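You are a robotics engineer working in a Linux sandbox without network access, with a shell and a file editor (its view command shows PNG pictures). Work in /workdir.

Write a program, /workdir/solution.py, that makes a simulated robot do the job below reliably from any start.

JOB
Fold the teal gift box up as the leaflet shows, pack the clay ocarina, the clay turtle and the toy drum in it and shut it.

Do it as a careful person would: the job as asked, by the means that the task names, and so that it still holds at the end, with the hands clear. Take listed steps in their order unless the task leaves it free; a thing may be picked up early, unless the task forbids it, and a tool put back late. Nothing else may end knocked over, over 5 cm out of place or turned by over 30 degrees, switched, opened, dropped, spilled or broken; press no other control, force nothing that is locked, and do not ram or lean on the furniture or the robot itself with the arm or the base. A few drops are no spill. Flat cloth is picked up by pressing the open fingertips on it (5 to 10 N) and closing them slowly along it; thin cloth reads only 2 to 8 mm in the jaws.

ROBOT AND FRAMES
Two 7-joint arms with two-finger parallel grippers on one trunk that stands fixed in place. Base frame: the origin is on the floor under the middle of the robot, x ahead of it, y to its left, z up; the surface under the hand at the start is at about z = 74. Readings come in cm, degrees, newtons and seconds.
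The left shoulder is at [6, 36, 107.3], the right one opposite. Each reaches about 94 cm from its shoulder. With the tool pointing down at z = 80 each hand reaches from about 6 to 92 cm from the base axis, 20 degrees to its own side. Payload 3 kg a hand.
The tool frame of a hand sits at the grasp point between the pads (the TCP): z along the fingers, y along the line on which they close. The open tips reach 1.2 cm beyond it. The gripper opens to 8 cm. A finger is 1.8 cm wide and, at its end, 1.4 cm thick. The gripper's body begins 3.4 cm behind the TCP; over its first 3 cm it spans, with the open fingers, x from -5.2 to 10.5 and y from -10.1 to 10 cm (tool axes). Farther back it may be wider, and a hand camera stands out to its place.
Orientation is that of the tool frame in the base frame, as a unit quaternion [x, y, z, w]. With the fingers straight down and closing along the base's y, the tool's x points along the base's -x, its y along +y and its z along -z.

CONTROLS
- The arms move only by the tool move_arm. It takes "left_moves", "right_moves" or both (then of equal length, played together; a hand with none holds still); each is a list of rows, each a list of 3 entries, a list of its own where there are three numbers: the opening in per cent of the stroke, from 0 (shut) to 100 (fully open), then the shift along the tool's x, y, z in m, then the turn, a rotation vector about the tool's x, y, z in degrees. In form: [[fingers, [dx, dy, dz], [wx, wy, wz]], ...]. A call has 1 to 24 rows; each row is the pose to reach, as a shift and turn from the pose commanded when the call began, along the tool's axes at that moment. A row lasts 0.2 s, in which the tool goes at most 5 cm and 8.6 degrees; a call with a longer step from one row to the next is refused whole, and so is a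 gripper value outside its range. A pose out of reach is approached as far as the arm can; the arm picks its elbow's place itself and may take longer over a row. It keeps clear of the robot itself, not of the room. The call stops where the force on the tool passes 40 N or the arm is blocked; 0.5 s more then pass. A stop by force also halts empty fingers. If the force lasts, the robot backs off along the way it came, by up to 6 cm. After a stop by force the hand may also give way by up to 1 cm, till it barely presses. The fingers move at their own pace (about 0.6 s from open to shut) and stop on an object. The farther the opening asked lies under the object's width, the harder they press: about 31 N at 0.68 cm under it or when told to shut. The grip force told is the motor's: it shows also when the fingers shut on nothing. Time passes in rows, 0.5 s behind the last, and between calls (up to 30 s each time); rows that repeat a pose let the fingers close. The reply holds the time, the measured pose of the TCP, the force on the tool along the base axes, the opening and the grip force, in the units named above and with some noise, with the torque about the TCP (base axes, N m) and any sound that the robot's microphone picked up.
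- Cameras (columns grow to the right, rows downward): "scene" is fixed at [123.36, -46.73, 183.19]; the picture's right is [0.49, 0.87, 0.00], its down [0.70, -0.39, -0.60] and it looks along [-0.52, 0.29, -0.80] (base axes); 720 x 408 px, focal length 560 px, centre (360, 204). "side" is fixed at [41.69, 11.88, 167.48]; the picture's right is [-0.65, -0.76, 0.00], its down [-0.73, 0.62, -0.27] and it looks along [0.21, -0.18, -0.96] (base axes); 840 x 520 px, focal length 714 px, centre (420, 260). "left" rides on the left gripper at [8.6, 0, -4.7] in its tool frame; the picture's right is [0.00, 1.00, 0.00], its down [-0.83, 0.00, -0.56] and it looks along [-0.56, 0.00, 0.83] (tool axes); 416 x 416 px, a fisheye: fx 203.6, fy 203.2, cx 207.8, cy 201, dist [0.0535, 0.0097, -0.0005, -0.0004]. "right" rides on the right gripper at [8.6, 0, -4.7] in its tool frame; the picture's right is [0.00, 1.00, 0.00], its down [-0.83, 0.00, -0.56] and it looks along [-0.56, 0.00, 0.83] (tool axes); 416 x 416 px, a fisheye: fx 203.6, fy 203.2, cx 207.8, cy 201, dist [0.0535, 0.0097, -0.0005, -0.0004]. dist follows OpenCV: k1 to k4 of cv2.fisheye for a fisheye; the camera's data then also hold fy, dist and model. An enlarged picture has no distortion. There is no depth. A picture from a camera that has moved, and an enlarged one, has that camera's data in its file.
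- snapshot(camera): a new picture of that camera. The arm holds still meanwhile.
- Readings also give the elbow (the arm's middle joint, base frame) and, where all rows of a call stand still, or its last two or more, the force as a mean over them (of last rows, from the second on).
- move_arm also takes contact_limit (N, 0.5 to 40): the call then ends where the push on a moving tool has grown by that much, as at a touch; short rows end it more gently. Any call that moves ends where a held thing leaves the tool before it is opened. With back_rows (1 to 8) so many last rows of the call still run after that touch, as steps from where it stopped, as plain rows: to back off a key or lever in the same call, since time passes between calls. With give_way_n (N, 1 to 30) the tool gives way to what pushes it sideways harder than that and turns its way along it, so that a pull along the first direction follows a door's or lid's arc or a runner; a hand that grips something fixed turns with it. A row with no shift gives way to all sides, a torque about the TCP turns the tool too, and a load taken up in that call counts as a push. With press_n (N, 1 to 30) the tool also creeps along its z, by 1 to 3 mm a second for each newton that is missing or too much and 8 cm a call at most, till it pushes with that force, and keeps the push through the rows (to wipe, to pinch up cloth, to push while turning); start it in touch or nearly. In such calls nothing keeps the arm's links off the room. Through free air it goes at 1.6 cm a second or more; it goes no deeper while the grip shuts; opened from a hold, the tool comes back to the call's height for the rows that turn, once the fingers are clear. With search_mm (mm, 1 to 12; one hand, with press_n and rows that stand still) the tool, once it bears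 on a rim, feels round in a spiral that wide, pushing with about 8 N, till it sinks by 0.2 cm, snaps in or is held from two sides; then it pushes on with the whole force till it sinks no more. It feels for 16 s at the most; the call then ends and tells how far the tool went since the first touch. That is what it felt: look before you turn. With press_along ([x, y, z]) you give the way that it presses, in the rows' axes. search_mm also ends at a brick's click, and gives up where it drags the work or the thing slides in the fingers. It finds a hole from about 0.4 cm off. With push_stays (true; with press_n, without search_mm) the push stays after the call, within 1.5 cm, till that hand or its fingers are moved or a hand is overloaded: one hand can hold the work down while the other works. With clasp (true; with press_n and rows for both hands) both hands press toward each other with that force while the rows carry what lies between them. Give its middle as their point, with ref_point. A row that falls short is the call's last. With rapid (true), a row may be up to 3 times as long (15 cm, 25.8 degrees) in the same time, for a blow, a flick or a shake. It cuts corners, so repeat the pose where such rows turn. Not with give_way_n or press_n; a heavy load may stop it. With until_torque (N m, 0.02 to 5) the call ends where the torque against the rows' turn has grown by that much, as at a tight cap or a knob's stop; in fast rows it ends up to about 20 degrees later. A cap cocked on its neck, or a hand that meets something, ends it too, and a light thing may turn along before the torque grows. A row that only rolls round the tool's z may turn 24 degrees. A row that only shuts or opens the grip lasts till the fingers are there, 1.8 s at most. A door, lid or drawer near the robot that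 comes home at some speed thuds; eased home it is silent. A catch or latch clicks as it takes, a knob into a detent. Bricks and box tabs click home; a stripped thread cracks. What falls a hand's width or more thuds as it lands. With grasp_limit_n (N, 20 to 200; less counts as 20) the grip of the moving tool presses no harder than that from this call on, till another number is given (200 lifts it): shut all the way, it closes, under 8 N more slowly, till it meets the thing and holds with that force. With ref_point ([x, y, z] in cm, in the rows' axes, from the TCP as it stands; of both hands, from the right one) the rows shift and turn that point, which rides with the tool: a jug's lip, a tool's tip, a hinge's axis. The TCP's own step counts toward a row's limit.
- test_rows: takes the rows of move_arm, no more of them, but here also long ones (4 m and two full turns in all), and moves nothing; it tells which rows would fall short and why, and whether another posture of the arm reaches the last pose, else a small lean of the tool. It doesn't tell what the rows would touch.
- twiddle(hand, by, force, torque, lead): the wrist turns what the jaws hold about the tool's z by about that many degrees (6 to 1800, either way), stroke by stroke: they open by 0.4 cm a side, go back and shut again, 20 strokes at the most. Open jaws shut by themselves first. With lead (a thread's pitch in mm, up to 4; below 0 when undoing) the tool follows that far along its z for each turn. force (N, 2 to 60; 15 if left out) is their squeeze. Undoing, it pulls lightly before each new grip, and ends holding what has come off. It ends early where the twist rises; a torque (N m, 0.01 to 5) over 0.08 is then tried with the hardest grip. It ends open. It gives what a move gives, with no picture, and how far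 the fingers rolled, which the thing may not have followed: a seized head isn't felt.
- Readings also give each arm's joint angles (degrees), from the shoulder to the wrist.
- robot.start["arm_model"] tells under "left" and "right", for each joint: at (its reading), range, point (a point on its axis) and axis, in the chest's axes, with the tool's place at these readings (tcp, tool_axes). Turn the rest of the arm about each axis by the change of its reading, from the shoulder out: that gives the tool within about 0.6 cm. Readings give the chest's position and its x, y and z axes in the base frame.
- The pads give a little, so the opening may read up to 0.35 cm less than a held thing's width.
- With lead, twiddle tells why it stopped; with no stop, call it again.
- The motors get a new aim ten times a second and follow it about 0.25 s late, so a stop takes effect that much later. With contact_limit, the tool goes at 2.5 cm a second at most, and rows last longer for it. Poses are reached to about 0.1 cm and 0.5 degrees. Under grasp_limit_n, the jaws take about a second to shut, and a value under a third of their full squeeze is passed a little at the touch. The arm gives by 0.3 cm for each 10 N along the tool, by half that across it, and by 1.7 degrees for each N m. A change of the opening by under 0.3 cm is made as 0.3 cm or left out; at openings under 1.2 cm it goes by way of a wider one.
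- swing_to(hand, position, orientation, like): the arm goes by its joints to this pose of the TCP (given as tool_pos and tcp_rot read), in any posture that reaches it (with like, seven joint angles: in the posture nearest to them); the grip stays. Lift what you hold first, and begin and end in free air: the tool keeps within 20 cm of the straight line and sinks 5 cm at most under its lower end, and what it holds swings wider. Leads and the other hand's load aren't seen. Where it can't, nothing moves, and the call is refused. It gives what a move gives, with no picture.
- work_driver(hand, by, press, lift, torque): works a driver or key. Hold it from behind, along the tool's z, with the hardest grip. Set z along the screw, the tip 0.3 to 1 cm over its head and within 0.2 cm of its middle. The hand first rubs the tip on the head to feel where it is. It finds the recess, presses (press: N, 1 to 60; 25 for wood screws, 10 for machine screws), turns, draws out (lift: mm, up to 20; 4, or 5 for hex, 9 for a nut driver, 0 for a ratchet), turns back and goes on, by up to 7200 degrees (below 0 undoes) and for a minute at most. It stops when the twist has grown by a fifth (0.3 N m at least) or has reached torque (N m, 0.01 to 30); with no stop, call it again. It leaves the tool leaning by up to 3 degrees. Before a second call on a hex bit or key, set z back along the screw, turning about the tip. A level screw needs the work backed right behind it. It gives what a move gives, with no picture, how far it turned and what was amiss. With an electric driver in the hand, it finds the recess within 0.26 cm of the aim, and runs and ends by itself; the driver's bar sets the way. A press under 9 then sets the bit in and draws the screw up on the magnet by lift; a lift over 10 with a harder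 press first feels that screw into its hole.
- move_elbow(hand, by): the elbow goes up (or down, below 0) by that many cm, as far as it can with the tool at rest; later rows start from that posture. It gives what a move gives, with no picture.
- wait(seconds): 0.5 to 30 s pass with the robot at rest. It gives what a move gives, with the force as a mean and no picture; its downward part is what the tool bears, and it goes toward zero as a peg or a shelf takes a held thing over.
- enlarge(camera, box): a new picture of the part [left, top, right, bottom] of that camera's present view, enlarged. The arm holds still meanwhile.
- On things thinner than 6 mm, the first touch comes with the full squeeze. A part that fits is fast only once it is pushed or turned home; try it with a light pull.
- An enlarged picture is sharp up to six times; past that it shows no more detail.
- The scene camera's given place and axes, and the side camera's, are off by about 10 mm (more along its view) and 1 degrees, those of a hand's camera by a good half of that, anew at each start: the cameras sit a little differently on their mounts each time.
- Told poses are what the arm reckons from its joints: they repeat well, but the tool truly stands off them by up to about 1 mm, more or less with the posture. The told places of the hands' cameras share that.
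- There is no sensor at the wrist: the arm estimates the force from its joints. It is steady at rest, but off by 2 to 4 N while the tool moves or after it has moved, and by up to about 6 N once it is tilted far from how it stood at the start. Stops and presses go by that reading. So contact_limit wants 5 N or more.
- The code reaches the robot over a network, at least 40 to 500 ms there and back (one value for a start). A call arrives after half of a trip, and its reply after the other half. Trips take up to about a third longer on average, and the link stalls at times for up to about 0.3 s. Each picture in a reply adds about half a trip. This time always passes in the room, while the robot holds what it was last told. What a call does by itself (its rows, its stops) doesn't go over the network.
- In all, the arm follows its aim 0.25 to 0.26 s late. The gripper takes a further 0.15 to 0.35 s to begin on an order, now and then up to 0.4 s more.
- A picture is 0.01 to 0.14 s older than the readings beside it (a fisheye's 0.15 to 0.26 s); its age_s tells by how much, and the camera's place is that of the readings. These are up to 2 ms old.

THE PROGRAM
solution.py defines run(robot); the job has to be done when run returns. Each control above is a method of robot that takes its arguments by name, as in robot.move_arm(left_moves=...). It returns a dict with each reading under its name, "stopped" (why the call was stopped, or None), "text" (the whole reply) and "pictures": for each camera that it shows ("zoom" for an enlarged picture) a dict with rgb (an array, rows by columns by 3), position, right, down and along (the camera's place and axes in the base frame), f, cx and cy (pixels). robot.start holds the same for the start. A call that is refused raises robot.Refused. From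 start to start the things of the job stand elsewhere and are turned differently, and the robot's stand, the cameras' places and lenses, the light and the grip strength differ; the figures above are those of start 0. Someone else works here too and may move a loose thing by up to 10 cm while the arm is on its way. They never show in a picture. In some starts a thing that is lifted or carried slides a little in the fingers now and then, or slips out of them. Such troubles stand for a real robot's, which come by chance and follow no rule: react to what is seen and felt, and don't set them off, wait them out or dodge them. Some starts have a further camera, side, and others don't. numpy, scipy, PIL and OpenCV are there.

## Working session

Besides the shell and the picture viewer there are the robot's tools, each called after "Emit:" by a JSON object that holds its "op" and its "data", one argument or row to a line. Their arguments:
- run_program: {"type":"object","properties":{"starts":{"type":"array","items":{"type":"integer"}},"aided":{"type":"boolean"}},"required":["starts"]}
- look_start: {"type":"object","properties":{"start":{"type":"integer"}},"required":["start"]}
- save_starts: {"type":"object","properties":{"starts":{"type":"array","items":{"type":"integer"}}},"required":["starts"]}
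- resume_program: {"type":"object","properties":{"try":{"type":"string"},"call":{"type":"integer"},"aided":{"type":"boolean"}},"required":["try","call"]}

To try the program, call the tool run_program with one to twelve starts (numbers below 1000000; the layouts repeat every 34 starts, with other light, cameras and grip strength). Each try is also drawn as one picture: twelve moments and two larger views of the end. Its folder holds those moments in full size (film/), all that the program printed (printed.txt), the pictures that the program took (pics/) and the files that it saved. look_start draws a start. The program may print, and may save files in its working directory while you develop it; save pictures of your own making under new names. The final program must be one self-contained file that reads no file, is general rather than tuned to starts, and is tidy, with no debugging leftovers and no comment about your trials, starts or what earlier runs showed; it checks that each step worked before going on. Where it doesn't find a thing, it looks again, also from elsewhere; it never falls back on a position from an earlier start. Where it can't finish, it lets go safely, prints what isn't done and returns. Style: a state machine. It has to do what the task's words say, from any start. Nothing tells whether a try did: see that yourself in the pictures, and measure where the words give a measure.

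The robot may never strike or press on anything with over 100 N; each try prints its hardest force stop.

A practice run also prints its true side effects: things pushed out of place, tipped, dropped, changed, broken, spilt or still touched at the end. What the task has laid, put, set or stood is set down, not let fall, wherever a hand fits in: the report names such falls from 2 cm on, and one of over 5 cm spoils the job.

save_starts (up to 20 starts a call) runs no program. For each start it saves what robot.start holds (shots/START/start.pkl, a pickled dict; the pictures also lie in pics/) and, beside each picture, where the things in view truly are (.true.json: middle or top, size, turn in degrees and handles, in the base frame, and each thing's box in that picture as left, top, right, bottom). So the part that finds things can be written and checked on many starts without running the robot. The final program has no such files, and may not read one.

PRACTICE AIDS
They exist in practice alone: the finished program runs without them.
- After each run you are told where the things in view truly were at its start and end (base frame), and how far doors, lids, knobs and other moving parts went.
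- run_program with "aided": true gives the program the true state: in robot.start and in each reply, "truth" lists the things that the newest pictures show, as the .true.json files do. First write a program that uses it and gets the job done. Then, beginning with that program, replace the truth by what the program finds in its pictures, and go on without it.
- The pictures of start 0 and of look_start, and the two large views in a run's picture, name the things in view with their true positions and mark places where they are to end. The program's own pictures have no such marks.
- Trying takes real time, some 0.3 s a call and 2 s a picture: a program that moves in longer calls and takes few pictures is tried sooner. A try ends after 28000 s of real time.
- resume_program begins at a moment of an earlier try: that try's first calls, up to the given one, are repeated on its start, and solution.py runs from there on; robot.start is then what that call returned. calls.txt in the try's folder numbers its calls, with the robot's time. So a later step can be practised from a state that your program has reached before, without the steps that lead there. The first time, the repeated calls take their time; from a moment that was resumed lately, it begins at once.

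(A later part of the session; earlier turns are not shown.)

```bash
cd /workdir && wc -l src/*.py dev/hook.py && ls runs | tail -20
```

```text
   44 src/a_head.py
  170 src/b_arms.py
   90 src/c_box.py
  233 src/d_eyes.py
  159 src/e_plan.py
  382 src/f_steps.py
  314 src/g_job.py
   91 dev/hook.py
 1483 total
031_start2
032_start2
033_start2
034_start2
036_start11
036_start13
036_start14
036_start15
036_start16
036_start17
036_start22
036_start23
036_start26
036_start30
036_start5
036_start6
037_start13
037_start15
037_start2
037_start26
```

```bash
cd /workdir && cat src/a_head.py src/b_arms.py src/c_box.py
```

```text
"""Fold the teal gift box, pack three toys in it and shut it.

Lengths are in cm, angles in degrees. Box work is described in the box's own frame:
U across the box toward the robot's left, Y from the front wall toward the lid, Z up from the table.
"""
from collections import Counter, namedtuple

import cv2
import numpy as np
from scipy.ndimage import map_coordinates
from scipy.spatial.transform import Rotation

HANDS = ('left', 'right')
SIDE = {'left': 1, 'right': -1}
OTHER = {'left': 'right', 'right': 'left'}
TABLE = 74.0
LEAFLET_LEAN = 0.5      # the leaflet leans away to the left by at least this much for each cm of height


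def vec(*values):
    return np.array(values, float)


def sind(angle):
    return np.sin(np.radians(angle))


def cosd(angle):
    return np.cos(np.radians(angle))


def unit(angle):
    return vec(cosd(angle), sind(angle))


def steps(start, end, size):
    """Values from just after start up to end, at most size apart."""
    return np.linspace(start, end, int(np.ceil(abs(end - start) / size - 1e-6)) + 1)[1:]


class Failed(Exception):
    """A step did not go as planned; the state machine looks again and decides."""


# ---------------------------------------------------------------- arms

TIP = 1.25              # fingertips beyond the TCP
FINGER = 1.25           # from a finger's pad to its back
HALF_WIDTH = 0.9        # half a finger's width
GRASP_LEVEL = 0.45      # fingertips over the floor when they take a toy
WRIST = 21.0            # wrist above the TCP, along the tool
REACH = 78.0            # comfortable distance from shoulder to wrist
SHOULDER = {'left': vec(6, 36, 107.3), 'right': vec(6, -36, 107.3)}
MID_HEADING = {'left': 95.0, 'right': 230.0}    # middle of each wrist's travel
DOWN = np.diag([1.0, -1.0, -1.0])

Pose = namedtuple('Pose', 'place axes opening')


def attitude(head, lean, roll):
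    """Upright axes turned to a heading, leaned toward it and rolled toward its left."""
    return Rotation.from_euler('ZXY', [head, -roll, lean], degrees=True).as_matrix()


def hand_angles(hand, axes):
    """Heading (within the wrist's travel), lean and roll of a tool orientation."""
    head, roll, lean = Rotation.from_matrix(axes @ DOWN).as_euler('ZXY', degrees=True)
    return vec((head - MID_HEADING[hand] + 180) % 360 + MID_HEADING[hand] - 180, lean, -roll)


def stretch(hand, pose):
    """Distance from the shoulder to the wrist in that pose."""
    return np.linalg.norm(pose.place - WRIST * pose.axes[:, 2] - SHOULDER[hand])


class Frame:
    """A frame on the table. With mirror set its first axis is flipped."""

    def __init__(self, x, y, yaw=0.0, mirror=False, z=TABLE):
        self.origin = vec(x, y, z)
        self.axes = attitude(yaw, 0, 0) @ np.diag([-1.0 if mirror else 1.0, 1.0, 1.0])

    def world(self, points):
        return self.origin + np.asarray(points, float) @ self.axes.T

    def local(self, points):
        return (np.asarray(points, float) - self.origin) @ self.axes

    def pose(self, point, head, lean=0.0, roll=0.0, opening=0.0, ahead=0.0, aside=0.0):
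        """The pose that puts one spot of the fingertips' plane at point.

        The camera side of the hand faces head. The spot lies ahead (toward head) and aside
        (toward head + 90) of the middle between the tips.
        """
        turn = self.axes @ attitude(head, lean, roll)
        x, z = turn[:, 0], -turn[:, 2]
        return Pose(self.world(point) - turn @ vec(ahead, aside, -TIP), np.c_[x, np.cross(z, x), z], opening)


class Arms:
    """Moves the hands through poses given in the base frame and keeps the latest readings."""

    def __init__(self, robot):
        self.robot = robot
        self.reply = robot.start
        self.aim = {hand: self.measured(hand) for hand in HANDS}
        self.stale = set()      # hands whose aim was last taken from a reading under load
        self.clicks = 0
        self.upset = False

    def measured(self, hand):
        axes = Rotation.from_quat(self.reply[hand + '_tcp_rot']).as_matrix()
        return Pose(vec(*self.reply[hand + '_tool_pos']), axes, min(8.0, self.opening(hand)))

    def opening(self, hand):
        return self.reply[hand + '_opening']

    def force(self, hand):
        return vec(*self.reply[hand + '_contact_force'])

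    def tips(self, hand):
        pose = self.measured(hand)
        return pose.place + TIP * pose.axes[:, 2]

    def shifted(self, hand, shift, opening=None):
        aim = self.aim[hand]
        return Pose(aim.place + shift, aim.axes, aim.opening if opening is None else opening)

    def raised(self, hand, by, opening=None):
        return self.shifted(hand, vec(0, 0, by), opening)

    def between(self, hand, start, end):
        return self._rows({hand: [end]}, 2, 15, {hand: start})[hand]

    def _rows(self, ways, step, turn, starts):
        """Cuts the ways into short rows, the same number for each hand."""
        rows = {hand: [] for hand in ways}
        last = dict(starts)
        for index in range(len(next(iter(ways.values())))):
            legs = {}
            for hand, way in ways.items():
                legs[hand] = [np.r_[pose.place, hand_angles(hand, pose.axes), pose.opening]
                              for pose in (last[hand], way[index])]
                last[hand] = way[index]
            count = 1
            for a, b in legs.values():
                dh, dl, dr = np.abs(b - a)[3:6]
                angle = np.sqrt(dh ** 2 + dl ** 2 + dr ** 2 + 2 * dh * dl * sind(max(abs(a[5]), abs(b[5]))))
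                count = max(count, int(np.ceil(max(np.linalg.norm((b - a)[:3]) / step, angle / turn) - 1e-6)))
            for hand, (a, b) in legs.items():
                for share in np.arange(1, count + 1) / count:
                    v = a + (b - a) * share
                    rows[hand].append(Pose(v[:3], attitude(*v[3:6]) @ DOWN, v[6]))
        return rows

    def _send(self, rows, options):
        """One call of move_arm; the aims follow what the robot then holds."""
        moves = {}
        for hand, poses in rows.items():
            place, axes, _ = self.aim[hand]
            moves[hand + '_moves'] = [
                [float(np.clip(pose.opening * 12.5, 0, 100)), ((pose.place - place) @ axes / 100).tolist(),
                 np.degrees(Rotation.from_matrix(axes.T @ pose.axes).as_rotvec()).tolist()] for pose in poses]
        self.reply = self.robot.move_arm(**moves, **options)
        self.clicks += sum(line.count('click') for line in self.reply['text'].splitlines() if line.startswith('heard'))
        stop = self.reply['stopped'] or ''
        gentle = 'press_n' in options or 'as much' in stop
        trouble = stop if stop and not gentle else None
        for hand, poses in rows.items():
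            goal, now = poses[-1], self.measured(hand)
            short = hand + ' hand out of reach' in self.reply['text']
            if stop or gentle or short:
                same = gentle and Rotation.from_matrix(goal.axes.T @ now.axes).magnitude() < 0.03
                self.aim[hand] = Pose(now.place, goal.axes if same else now.axes, goal.opening)
                self.stale.add(hand)
                if short and not stop and np.linalg.norm(goal.place - now.place) > 0.7:
                    trouble = 'the %s hand fell short of its pose' % hand
            else:
                travelled = np.linalg.norm(goal.place - self.aim[hand].place) > 1
                self.aim[hand] = goal
                if hand in self.stale and travelled and np.linalg.norm(self.force(hand)) < 4:
                    self.aim[hand] = goal._replace(place=now.place)
                    self.stale.discard(hand)
        if trouble:
            raise Failed(trouble)
        return bool(stop)

    def move(self, ways, step=4.5, turn=8.0, **options):
        """Plays equally long lists of poses together. Tells whether a touch ended the move."""
        rows = self._rows(ways, step, turn, self.aim)
        if len(next(iter(rows.values()))) <= 24:
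            return self._send(rows, options)
        if self._send({hand: poses[:24] for hand, poses in rows.items()}, options):
            return True
        return self.move({hand: poses[24:] for hand, poses in rows.items()}, 4.9, 8.5, **options)

    def go(self, hand, *poses, **options):
        return self.move({hand: poses}, **options)

    def touch(self, hand, goal, step=0.3):
        """Goes toward goal till the hand meets something."""
        return self.go(hand, goal, step=step, contact_limit=5)

    def press(self, hand, force, stay=False):
        """Presses straight down with that force."""
        aim = self.aim[hand]
        self.go(hand, *[aim] * 4, press_n=force, push_stays=stay, press_along=(-aim.axes[2]).tolist())

    def grip(self, hand, pose, force):
        """Shuts the fingers in that pose and tells the width of what they hold."""
        self.go(hand, *[pose._replace(opening=0.0)] * 2, grasp_limit_n=force)
        return self.opening(hand)


# ---------------------------------------------------------------- the card

SKIN = 0.15             # half the card's thickness
SIDE_AT, END_AT = 7.65, 7.16    # creases round the base, from its middle
WALL = 5.11             # height of the walls
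INNER_EDGE = 17.72      # free edge of the inner wall in the flat blank
LID = 13.3
FLAP_AT, FLAP = 25.57, 4.3
WING_AT, WING = 7.19, 4.28

Panel = namedtuple('Panel', 'parent way at outline')


def whole(*half):
    """An outline that is symmetric about the box's middle line."""
    return [*half, *[(-u, y) for u, y in reversed(half)]]


def cut_blank():
    """The panels of the flat blank. Each hangs on its parent by a crease at that distance that way."""
    panels = {
        'base': Panel(None, 0, 0, whole((SIDE_AT, -END_AT), (SIDE_AT, END_AT))),
        'front wall': Panel('base', 270, END_AT, whole((7.8, -END_AT), (7.8, -12.27))),
        'wall top': Panel('front wall', 270, 12.27, whole((7.35, -12.27), (7.35, -12.95))),
        'inner wall': Panel('wall top', 270, 12.95, whole((7.35, -12.95), (7.02, -INNER_EDGE), (6.05, -INNER_EDGE),
                                                          (5.65, -18.02), (2.7, -18.02), (2.35, -INNER_EDGE))),
        'back wall': Panel('base', 90, END_AT, whole((7.8, END_AT), (7.8, 12.27))),
        'lid': Panel('back wall', 90, 12.27, whole((WING_AT, 12.27), (WING_AT, FLAP_AT))),
        'flap': Panel('lid', 90, FLAP_AT, whole((6.72, FLAP_AT), (5.52, 29.89))),
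    }
    wing = vec((WING_AT, 13), (8.3, 13.25), (9.45, 14.3), (10.6, 15.9), (11.47, 17.65), (11.47, 23.15), (WING_AT, 25))
    side = vec((SIDE_AT, -6.82), (12.75, -6.82), (12.75, 6.82), (SIDE_AT, 6.82))
    ear = vec((7.95, 6.82), (12.55, 6.82), (12.55, 10.7), (11.6, 12.65), (7.95, 12.7))
    for hand, s in SIDE.items():
        panels[hand + ' wing'] = Panel('lid', 90 - 90 * s, WING_AT, wing * (s, 1))
        panels[hand + ' side'] = Panel('base', 90 - 90 * s, SIDE_AT, side * (s, 1))
        panels[hand + ' back ear'] = Panel(hand + ' side', 90, 6.82, ear * (s, 1))
        panels[hand + ' front ear'] = Panel(hand + ' side', 270, 6.82, ear * (s, -1))
    return panels


PANELS = cut_blank()
CREASES = [name for name in PANELS if name != 'base']


def rim(outline, spacing):
    """Points along an outline, and the outward direction at each."""
    corners = vec(*outline)
    sense = np.sign(cv2.contourArea(corners.astype(np.float32), True))
    points, outward = [], []
    for a, b in zip(corners, np.roll(corners, -1, 0)):
        length = np.linalg.norm(b - a)
        count = int(np.ceil(length / spacing))
        points += [a + (b - a) * (k + 0.5) / count for k in range(count)]
        outward += [vec(b[1] - a[1], a[0] - b[0]) * sense / length] * count
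    return vec(*points), vec(*outward)


RIMS = {name: rim(panel.outline, 0.6) for name, panel in PANELS.items()}


class Box(Frame):
    """Where the box stands and how far each crease is folded."""

    def __init__(self, x, y, yaw, folds=None):
        super().__init__(x, y, yaw, mirror=sind(yaw) < 0)
        self.stand = vec(x, y, yaw)
        self.folds = {**dict.fromkeys(CREASES, 0.0), **(folds or {})}
        self.placed = {'base': (self.axes, self.world((0, 0, SKIN)))}
        for name in CREASES:
            parent, way, at, _ = PANELS[name]
            out, up, angle = vec(*unit(way), 0), vec(0, 0, 1), self.folds[name]
            turn = (np.eye(3) + (cosd(angle) - 1) * (np.outer(out, out) + np.outer(up, up))
                    + sind(angle) * (np.outer(up, out) - np.outer(out, up)))
            axes, origin = self.placed[parent]
            self.placed[name] = axes @ turn, origin + axes @ (out - turn @ out) * at

    def refolded(self, folds):
        return Box(*self.stand, {**self.folds, **folds})

    def face(self, name, points, eye=None):
        """Points of the flat blank where that panel has them now: on the face turned to the eye, if given."""
        axes, origin = self.placed[name]
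        lift = 0.0 if eye is None else SKIN * np.sign((eye - origin) @ axes[:, 2])
        return origin + np.asarray(points, float) @ axes[:, :2].T + lift * axes[:, 2]

    def edges(self):
        return np.vstack([self.face(name, RIMS[name][0]) for name in PANELS])
```

```bash
cd /workdir && cat src/d_eyes.py src/e_plan.py
```

```text
# ---------------------------------------------------------------- pictures

def disc(radius):
    return cv2.getStructuringElement(cv2.MORPH_ELLIPSE, (2 * radius + 1,) * 2)


def morph(mask, operation, radius):
    return cv2.morphologyEx(mask.astype(np.uint8), operation, disc(radius)) > 0


def sample(image, pixels):
    return map_coordinates(image, pixels[:, ::-1].T, order=1, mode='nearest')


class View:
    """An undistorted picture of a hand's camera, sorted by colour."""

    def __init__(self, hand, picture, tool_axes):
        self.hand, self.tool_axes = hand, tool_axes
        self.told = vec(*picture['position']), np.c_[picture['right'], picture['down'], picture['along']]
        self.f, self.centre = picture['f'], vec(picture['cx'], picture['cy']) - 0.5
        self.rgb = cv2.GaussianBlur(picture['rgb'].astype(np.float32), (0, 0), 0.7)
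        self.hue, self.saturation, self.value = cv2.split(cv2.cvtColor(self.rgb / 255, cv2.COLOR_RGB2HSV))
        red, green, blue = cv2.split(self.rgb)
        tint = (green + blue) / 2 - red - 0.04 * green
        foreign = morph((self.saturation < 0.2) | (self.hue < 150) & (self.hue > 70) | (self.hue > 208)
                        & (self.hue < 260), cv2.MORPH_OPEN, 2)
        self.unknown = morph(foreign, cv2.MORPH_DILATE, 2)
        self.teal = morph((tint > 0) & ~foreign, cv2.MORPH_OPEN, 1)
        fine = (cv2.resize(tint, None, fx=3, fy=3) > 0).astype(np.uint8)
        fine &= cv2.resize(morph(self.teal, cv2.MORPH_DILATE, 1).astype(np.uint8), None, fx=3, fy=3)
        outside, inside = (cv2.distanceTransform(mask, cv2.DIST_L2, 5) for mask in (1 - fine, fine))
        self.gap = (outside - inside + fine - 0.5)[1::3, 1::3] / 3
        self.mount(np.zeros(6))

    def mount(self, error):
        """Corrects the told camera by a shift and a turn in the tool's axes."""
        place, axes = self.told
        self.eye = place + self.tool_axes @ error[:3]
        self.axes = Rotation.from_rotvec(self.tool_axes @ np.radians(error[3:])).as_matrix() @ axes

    def project(self, points):
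        seen = (points - self.eye) @ self.axes
        return self.centre + self.f * seen[..., :2] / np.maximum(seen[..., 2:], 1)

    def floor(self, pixels, z):
        """Where the rays through these pixels meet the level z."""
        rays = np.c_[(pixels - self.centre) / self.f, np.ones(len(pixels))] @ self.axes.T
        return self.eye + rays * (z - self.eye[2]) / np.minimum(rays[:, 2:], -0.05)

    def shows(self, pixels):
        return np.all((pixels > 2) & (pixels < vec(*self.hue.shape[::-1]) - 3), axis=-1)

    def silhouette(self, box):
        mask = np.zeros(self.hue.shape, np.uint8)
        for name, panel in PANELS.items():
            corners = self.project(box.face(name, panel.outline, self.eye))
            cv2.fillPoly(mask, [np.round(corners * 16).astype(np.int32)], 1, shift=4)
        return morph(mask, cv2.MORPH_CLOSE, 1)

    def skyline(self, box):
        """For each panel, the points of its rim that lie on the outline of the whole box."""
        filled = self.silhouette(box).astype(np.float32)
        depth = cv2.distanceTransform(filled.astype(np.uint8), cv2.DIST_L2, 3)
        picks = {}
        for name, (points, outward) in RIMS.items():
            pixels = self.project(box.face(name, points, self.eye))
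            beyond = self.project(box.face(name, points + 0.5 * outward, self.eye))
            keep = (sample(depth, pixels) < 1.6) & (sample(depth, beyond) < sample(depth, pixels) + 0.2)
            picks[name] = points[keep & self.shows(pixels) & (sample(self.unknown.astype(np.float32), pixels) < 0.5)]
        return picks

    def gaps(self, box, picks):
        """How many pixels each of those points lies off the teal outline."""
        return sample(self.gap, self.project(np.vstack([box.face(n, p, self.eye) for n, p in picks.items()])))


def misfit(views, box):
    """The share of the box's silhouettes that disagrees with the teal in the pictures."""
    wrong = area = 0
    for view in views:
        drawn = view.silhouette(box)
        _, labels = cv2.connectedComponents(view.teal.astype(np.uint8))
        teal = np.isin(labels, labels[drawn & view.teal])
        wrong += np.sum((drawn ^ morph(teal, cv2.MORPH_CLOSE, 2)) & ~view.unknown)
        area += np.sum(drawn & ~view.unknown)
    return wrong / max(area, 1)


def fit(views, build, start, spread, slacks):
    """Adjusts the numbers from which build makes the box till its outline lies on the teal one."""
    numbers = start
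    for slack in slacks:
        box = build(numbers)
        picks = [view.skyline(box) for view in views]

        def residuals(values):
            trial = build(values)
            gaps = np.concatenate([view.gaps(trial, pick) for view, pick in zip(views, picks)]) / slack
            return np.r_[np.sign(gaps) * np.sqrt(np.log1p(gaps ** 2)), (values - start) / spread]

        for _ in range(3):
            now = residuals(numbers)
            slopes = np.array([residuals(numbers + nudge) - now for nudge in np.diag(spread) / 100]).T * 100
            step = np.linalg.lstsq(slopes, -now, rcond=None)[0] * spread
            numbers = min((numbers + share * step for share in (0.0, 0.3, 1.0, 2.0)),
                          key=lambda values: np.sum(residuals(values) ** 2))
    return numbers


def fit_box(views, guess, loose, slacks=(8, 4, 2, 1)):
    """Fits the box's stand and the loose creases."""
    def build(values):
        return Box(*values[:3], {**guess.folds, **dict(zip(loose, values[3:]))})

    start = np.r_[guess.stand, [guess.folds[name] for name in loose]]
    return build(fit(views, build, start, np.r_[4, 4, 10, [20] * len(loose)], slacks))


def search_box(views, folds):
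    """Finds the box, folded like that, anywhere on the table by the biggest teal patch of each view."""
    found = []
    flat = np.vstack([Box(0, 0, 90, folds).face(name, RIMS[name][0]) for name in PANELS])[:, :2]
    behind = -(flat[:, 0].min() + flat[:, 0].max()) / 2
    for view in views:
        count, labels, stats, _ = cv2.connectedComponentsWithStats(view.teal.astype(np.uint8))
        if count < 2:
            continue
        pixels = np.argwhere(labels == 1 + np.argmax(stats[1:, cv2.CC_STAT_AREA]))[:, ::-1]
        (x, y), size, angle = cv2.minAreaRect(view.floor(pixels, TABLE + 1)[:, :2].astype(np.float32))
        for way in (angle + 90 * (size[0] < size[1]) + turn for turn in (0, 180)):
            found.append(fit_box(views, Box(*(vec(x, y) - behind * unit(way)), way - 90, folds), [], (16, 8, 4)))
    return found


def calibrate(views, box):
    """Fits the flat blank and the mounts of both cameras together."""
    def build(values):
        for view in views:
            view.mount(values[3:].reshape(2, 6)[HANDS.index(view.hand)])
        return Box(*values[:3], box.folds)

    spread = np.r_[4, 4, 10, np.tile([0.5, 0.5, 0.5, 0.6, 0.6, 0.6], 2)]
    numbers = fit(views, build, np.r_[box.stand, np.zeros(12)], spread, (6, 3, 1.5, 1, 1))
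    return build(numbers), dict(zip(HANDS, numbers[3:].reshape(2, 6)))


# ---------------------------------------------------------------- toys and table

Kind = namedtuple('Kind', 'hues level bulge sizes radius slot')
Toy = namedtuple('Toy', 'place heading')
KINDS = {
    'clay ocarina': Kind((208, 260), 1.2, 1.1, (2.55, 1.9), 2.7, (-3.4, 1.6)),
    'clay turtle': Kind((70, 150), 1.2, 1.0, (2.15, 1.8), 3.3, (2.9, 1.6)),
    'toy drum': Kind(None, 2.2, 0.0, (2.05, 2.05), 2.1, (-0.6, -2.9)),
}


def sightings(view, kind, floor):
    """The patches that look like that toy standing on this floor, each with how far off its size is."""
    if kind.hues:
        mask = (view.hue > kind.hues[0]) & (view.hue < kind.hues[1]) & (view.saturation > 0.15)
    else:
        mask = (view.saturation < 0.31) & (view.value > 0.75 * np.median(view.value[view.saturation > 0.35]))
    mask = morph(morph(morph(mask, cv2.MORPH_OPEN, 1), cv2.MORPH_CLOSE, 2), cv2.MORPH_OPEN, 3)
    for contour in cv2.findContours(mask.astype(np.uint8), cv2.RETR_EXTERNAL, cv2.CHAIN_APPROX_NONE)[0]:
        hull = cv2.convexHull(contour)
        pixels = hull[:, 0].astype(float)
        if not view.shows(pixels).all() or cv2.contourArea(contour) < 0.8 * cv2.contourArea(hull):
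            continue
        m = cv2.moments(view.floor(pixels, floor + kind.level)[:, :2].astype(np.float32))
        if m['m00'] < 4:
            continue
        place = vec(m['m10'] / m['m00'], m['m01'] / m['m00'], floor)
        slant = (place - view.eye)[:2] / (view.eye[2] - floor - kind.level) * kind.bulge
        squares, ways = np.linalg.eigh(4 * vec((m['mu20'], m['mu11']), (m['mu11'], m['mu02'])) / m['m00']
                                       - np.outer(slant, slant))
        off = np.abs(np.sqrt(np.abs(squares[::-1])) - kind.sizes).max()
        if off < 0.6:
            yield off + np.linalg.norm(place - view.eye) / 100, Toy(place, np.degrees(np.arctan2(*ways[::-1, 1])))


class Desk:
    """The clear part of the table: its near and right edges, and what stands round it."""

    CELL = 0.5
    GRID = np.dstack(np.meshgrid(np.arange(10, 110, CELL), np.arange(-55, 55, CELL), [TABLE], indexing='ij'))

    def __init__(self, views, box):
        shape = self.GRID.shape[:2]
        clear, votes = np.zeros(shape, bool), np.zeros(shape)
        for view in views:
            drawn = view.silhouette(box)
            round_it = morph(drawn, cv2.MORPH_DILATE, 14) & ~drawn & (view.saturation > 0.3)
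            like = ((np.abs(view.hue - np.median(view.hue[round_it])) < 6)
                    & (view.saturation > 0.6 * np.median(view.saturation[round_it])))
            pixels = view.project(self.GRID.reshape(-1, 3))
            wood, card, shown = ((view.shows(pixels) & (sample(mask.astype(np.float32), pixels) > 0.5)).reshape(shape)
                                 for mask in (morph(like, cv2.MORPH_OPEN, 3), drawn, ~drawn & ~view.unknown))
            clear |= wood | card
            votes += 2 * wood - 1.0 * shown
        row, column = self.cell(box.origin)
        first_row = np.argmin(np.cumsum(votes[:row, column:column + 40].sum(axis=1))) + 1
        first_column = np.argmin(np.cumsum(votes[first_row:row + 30, :column].sum(axis=0))) + 1
        self.near, self.right = self.GRID[first_row, first_column, :2]
        clear[:first_row] = clear[:, :first_column] = False
        _, labels = cv2.connectedComponents(morph(morph(clear, cv2.MORPH_CLOSE, 1), cv2.MORPH_OPEN, 2).astype(np.uint8))
        self.clear = morph(labels == labels[row, column], cv2.MORPH_CLOSE, 8)
        border = morph(self.clear, cv2.MORPH_DILATE, 1) & ~self.clear
        border[:first_row + 6] = border[:, :first_column + 6] = False
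        feet = self.GRID[border][::3]
        self.obstacles = np.vstack([feet + vec(0, LEAFLET_LEAN * z, z) for z in (1, 5, 9, 13, 17)])

    def cell(self, place):
        index = np.round((place[:2] - self.GRID[0, 0, :2]) / self.CELL).astype(int)
        return tuple(np.clip(index, 0, vec(*self.GRID.shape[:2]).astype(int) - 1))

    def holds(self, place):
        return self.clear[self.cell(place)]


def find_toy(views, kind, desk, box):
    """The best sighting of that toy on the table or on the card, or None."""
    seen = [found for view in views for found in sightings(view, kind, TABLE) if desk.holds(found[1].place)]
    if not seen:
        return None
    toy = min(seen, key=lambda found: found[0])[1]
    if np.all(np.abs(box.local(toy.place)[:2]) < (SIDE_AT, END_AT)):
        seen = [found for view in views for found in sightings(view, kind, TABLE + 2 * SKIN)
                if np.linalg.norm(found[1].place - toy.place) < 2]
    return min(seen, key=lambda found: found[0])[1] if seen else toy


# ---------------------------------------------------------------- planning

def outward(hand):
    """The heading, in the box's frame, that turns a hand's camera to its own side."""
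    return 90 - 90 * SIDE[hand]


def roles(box):
    """The hand that works at the front wall and the one that works at the lid. The right one takes the far end."""
    return ('right', 'left') if box.axes[0, 1] < 0 else ('left', 'right')


def clearance(pose, points, load=0.0):
    """The least distance from the hand, and a toy of that radius in it, to any of the points."""
    if not len(points):
        return np.inf
    half = pose.opening / 2
    low = vec((-1, half, -1), (-1, half, -3.4), (-3, 0, -30), (-5.2, 0, -30), (-6, 0, -30), (-load, 0, -0.6))
    high = vec((1, half + 1.4, TIP), (1, half + 2.2, -1), (3, 10.2, -3.4), (10.5, 3, -3.4), (6, 6, -9), (load, load, 1.7))
    seen = (points - pose.place) @ pose.axes
    seen[:, 1] = np.abs(seen[:, 1])
    beyond = np.maximum(np.maximum(low[:, None] - seen, seen - high[:, None]), 0)[:6 if load else 5]
    return np.sqrt((beyond ** 2).sum(axis=2).min())


def toy_points(toys):
    """Points that fill the toys' bodies."""
    points = [toy.place + vec(*reach * KINDS[name].sizes[0] * unit(way), z) for name, toy in toys.items()
              for way in range(0, 360, 30) for reach, z in ((1.1, 1.2), (0.6, 2.2))]
    return vec(*points).reshape(-1, 3)


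def lack(have, want):
    return max(0.0, want - have)


def key_poses(box, phase):
    """The farthest-flung poses of a phase of the folding, and the stretch of the box that needs table under it."""
    front, lid = roles(box)
    f, l = SIDE[front], SIDE[lid]
    if phase == 'tray':
        poses = [(front, box.pose((0, -19.5, 0), outward(front))),
                 (front, box.pose((0, -17, 3.7), outward(front), 0, -15 * f)),
                 (lid, box.pose((2.5 * l, 16.5, 0.4), 90, 6, -6 * l, 5)),
                 (lid, box.pose((7.8 * l, 4, 3.3), 90, 22, -5 * l, 5))]
        for hand, s in SIDE.items():
            poses += [(hand, box.pose((15 * s, 0, 0), 90)), (hand, box.pose((14.5 * s, 0, 1), outward(hand), 8)),
                      *[(hand, box.pose((5.4 * s, y, 2.6), outward(hand), 8, 0, 7)) for y in (-6.5, 6.5)]]
        return poses, (-13, 18)
    poses = [(front, box.pose((10.7 * f, -7, 5.4), 270, 22, 0, 8)), (front, box.pose((0, 9, 4), 90, 33, 0, 8)),
             (lid, box.pose((3 * l, -6, 12), outward(lid), 8, -20 * l, 4))]
    if phase == 'shut':
        return poses + [(lid, box.pose((3 * l, 27, 11), outward(lid), 8, 10 * l))], (-9, 10)
    poses += [(lid, box.pose((4.4 * l, 32, 0), outward(lid))), (lid, box.pose((4.4 * l, 29.7, 3.3), outward(lid), 0, 15 * l))]
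    for hand, s in SIDE.items():
        poses += [(hand, box.pose((13.7 * s, 20.2, 0), 90)), (hand, box.pose((13.2 * s, 20.2, 1), outward(hand), 9)),
                  (hand, box.pose((4.4 * s, 19, 0.4), outward(hand), 10, 0, 4))]
    return poses, (-9, 23.5)


def sweep(box, goal):
    """The box at some moments of a slide to that stand."""
    return [Box(*box.stand + share * (goal - box.stand), box.folds) for share in (0.25, 0.5, 0.75, 1)]


class Siting:
    """Rates places for the box: in reach, on the table and clear of everything else."""

    def __init__(self, box, desk, toys):
        self.box, self.desk, self.toys = box, desk, toys
        self.yaw = 90 * np.sign(sind(box.stand[2])) + 360 * np.round(box.stand[2] / 360)
        self.rim = box.local(box.edges())
        self.toy_points = toy_points(toys)

    def trouble(self, stand, phase):
        """By how many cm, in all, that stand falls short for the phase."""
        frame = Frame(*stand, mirror=self.yaw < 0)
        poses, span = key_poses(frame, phase)
        corners = frame.world([(u, y, 0) for u in (-9.5, 9.5) for y in span])
        return (lack(corners[:, 0].min(), self.desk.near) + lack(corners[:, 1].min(), self.desk.right)
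                + sum(lack(REACH, stretch(hand, pose)) for hand, pose in poses)
                + lack(min(clearance(pose, self.desk.obstacles) for hand, pose in poses if hand == 'left'), 2)
                + lack(min(clearance(pose, self.toy_points) for _, pose in poses), 1))

    def shove(self, stand):
        """How far the card would push into the toys on its way to that stand."""
        worst = 0.0
        for share in np.linspace(0.2, 1, 5):
            rim = Frame(*self.box.stand + share * (stand - self.box.stand), mirror=self.yaw < 0).world(self.rim)
            for name, toy in self.toys.items():
                gap = np.linalg.norm((rim - toy.place)[:, :2], axis=1).min()
                inside = cv2.pointPolygonTest(cv2.convexHull(rim[:, :2].astype(np.float32)), toy.place[:2], False) > 0
                worst = max(worst, lack(-gap if inside else gap, KINDS[name].radius + 0.5))
        return worst

    def best(self, phase, later):
        def cost(place):
            stand = vec(*place, self.yaw)
            return (self.trouble(stand, phase) + 0.3 * sum(self.trouble(stand, other) for other in later)
                    + 0.5 * self.shove(stand) + 0.01 * np.linalg.norm(place - self.box.stand[:2])
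                    + 0.03 * lack(place[1] - self.desk.right, 13) + 0.03 * lack(place[0], 52))

        place = min((vec(x, y) for x in range(42, 70, 4) for y in range(-28, 4, 4)), key=cost)
        for size in (2, 1, 0.5):
            place = min((place + size * vec(x, y) for x in (-1, 0, 1) for y in (-1, 0, 1)), key=cost)
        return vec(*place, self.yaw)


def within_wrist(hand, pose):
    return abs(hand_angles(hand, pose.axes)[0] - MID_HEADING[hand]) < 158


def grasps(name, toy, points):
    """For each hand, the best way to take the toy and its cost. Far toys are taken with the hand leaning back."""
    kind, spot = KINDS[name], Frame(*toy.place[:2], z=toy.place[2])
    best = {}
    for hand in HANDS:
        for head in toy.heading + np.arange(0, 360, 15):
            for lean in range(0, -41, -8):
                for opening in (7.2, 5.8):
                    pose = spot.pose((0, 0, GRASP_LEVEL + 0.95 * sind(-lean)), head, lean, 0, opening)
                    pose = pose._replace(place=pose.place + vec(*unit(head), 0) * 0.6 * sind(-lean))
                    cost = (3 * lack(REACH, stretch(hand, pose)) - lean / 12 + 0.4 * (7.2 - opening) + 0.3 * (hand == 'right')
                            + (kind.sizes[0] > kind.sizes[1]) * 3 * sind(head - toy.heading) ** 2)
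                    if within_wrist(hand, pose) and cost < best.get(hand, (np.inf,))[0]:
                        cost += 5 * lack(clearance(pose, points), 1.5)
                        best[hand] = min(best.get(hand, (np.inf,)), (cost, pose), key=lambda option: option[0])
    return best


def stowed(name, toy, box, slack=0.0):
    """Whether the toy lies in the tray, clear of where the wings and the flap go."""
    u, y, _ = box.local(toy.place)
    size = KINDS[name].sizes[0] - slack
    return abs(u) + size < 6.5 and -5.6 < y - size and y + size < 6.7


def slot(name, hand, box, others, points):
    """The best pose in which that hand can lay the toy in the tray, and its cost."""
    kind = KINDS[name]
    best = np.inf, None
    for u in kind.slot[0] + np.arange(-7, 7.1, 0.5):
        for y in kind.slot[1] + np.arange(-6, 6.1, 0.5):
            place = box.world((u, y, 0))
            if not stowed(name, Toy(place, 0), box, slack=-0.3):
                continue
            base = 0.2 * np.hypot(u - kind.slot[0], y - kind.slot[1]) + 5 * sum(
                lack(np.linalg.norm((place - toy.place)[:2]), kind.sizes[0] + KINDS[other].sizes[0] + 0.8)
                for other, toy in others.items())
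            for head in range(0, 360, 90):
                pose = box.pose((u, y, 2 * SKIN + GRASP_LEVEL), head, 0, 0, 2 * kind.sizes[1] + 0.8)
                cost = (base + 3 * lack(REACH, stretch(hand, pose))
                        + 5 * lack(6.5 - abs(u), kind.radius if head % 180 == 0 else 0))
                if within_wrist(hand, pose) and cost < best[0]:
                    cost += 5 * lack(clearance(pose._replace(place=pose.place + vec(0, 0, 1)), points), 0.6)
                    best = min(best, (cost, pose), key=lambda option: option[0])
    return best
```

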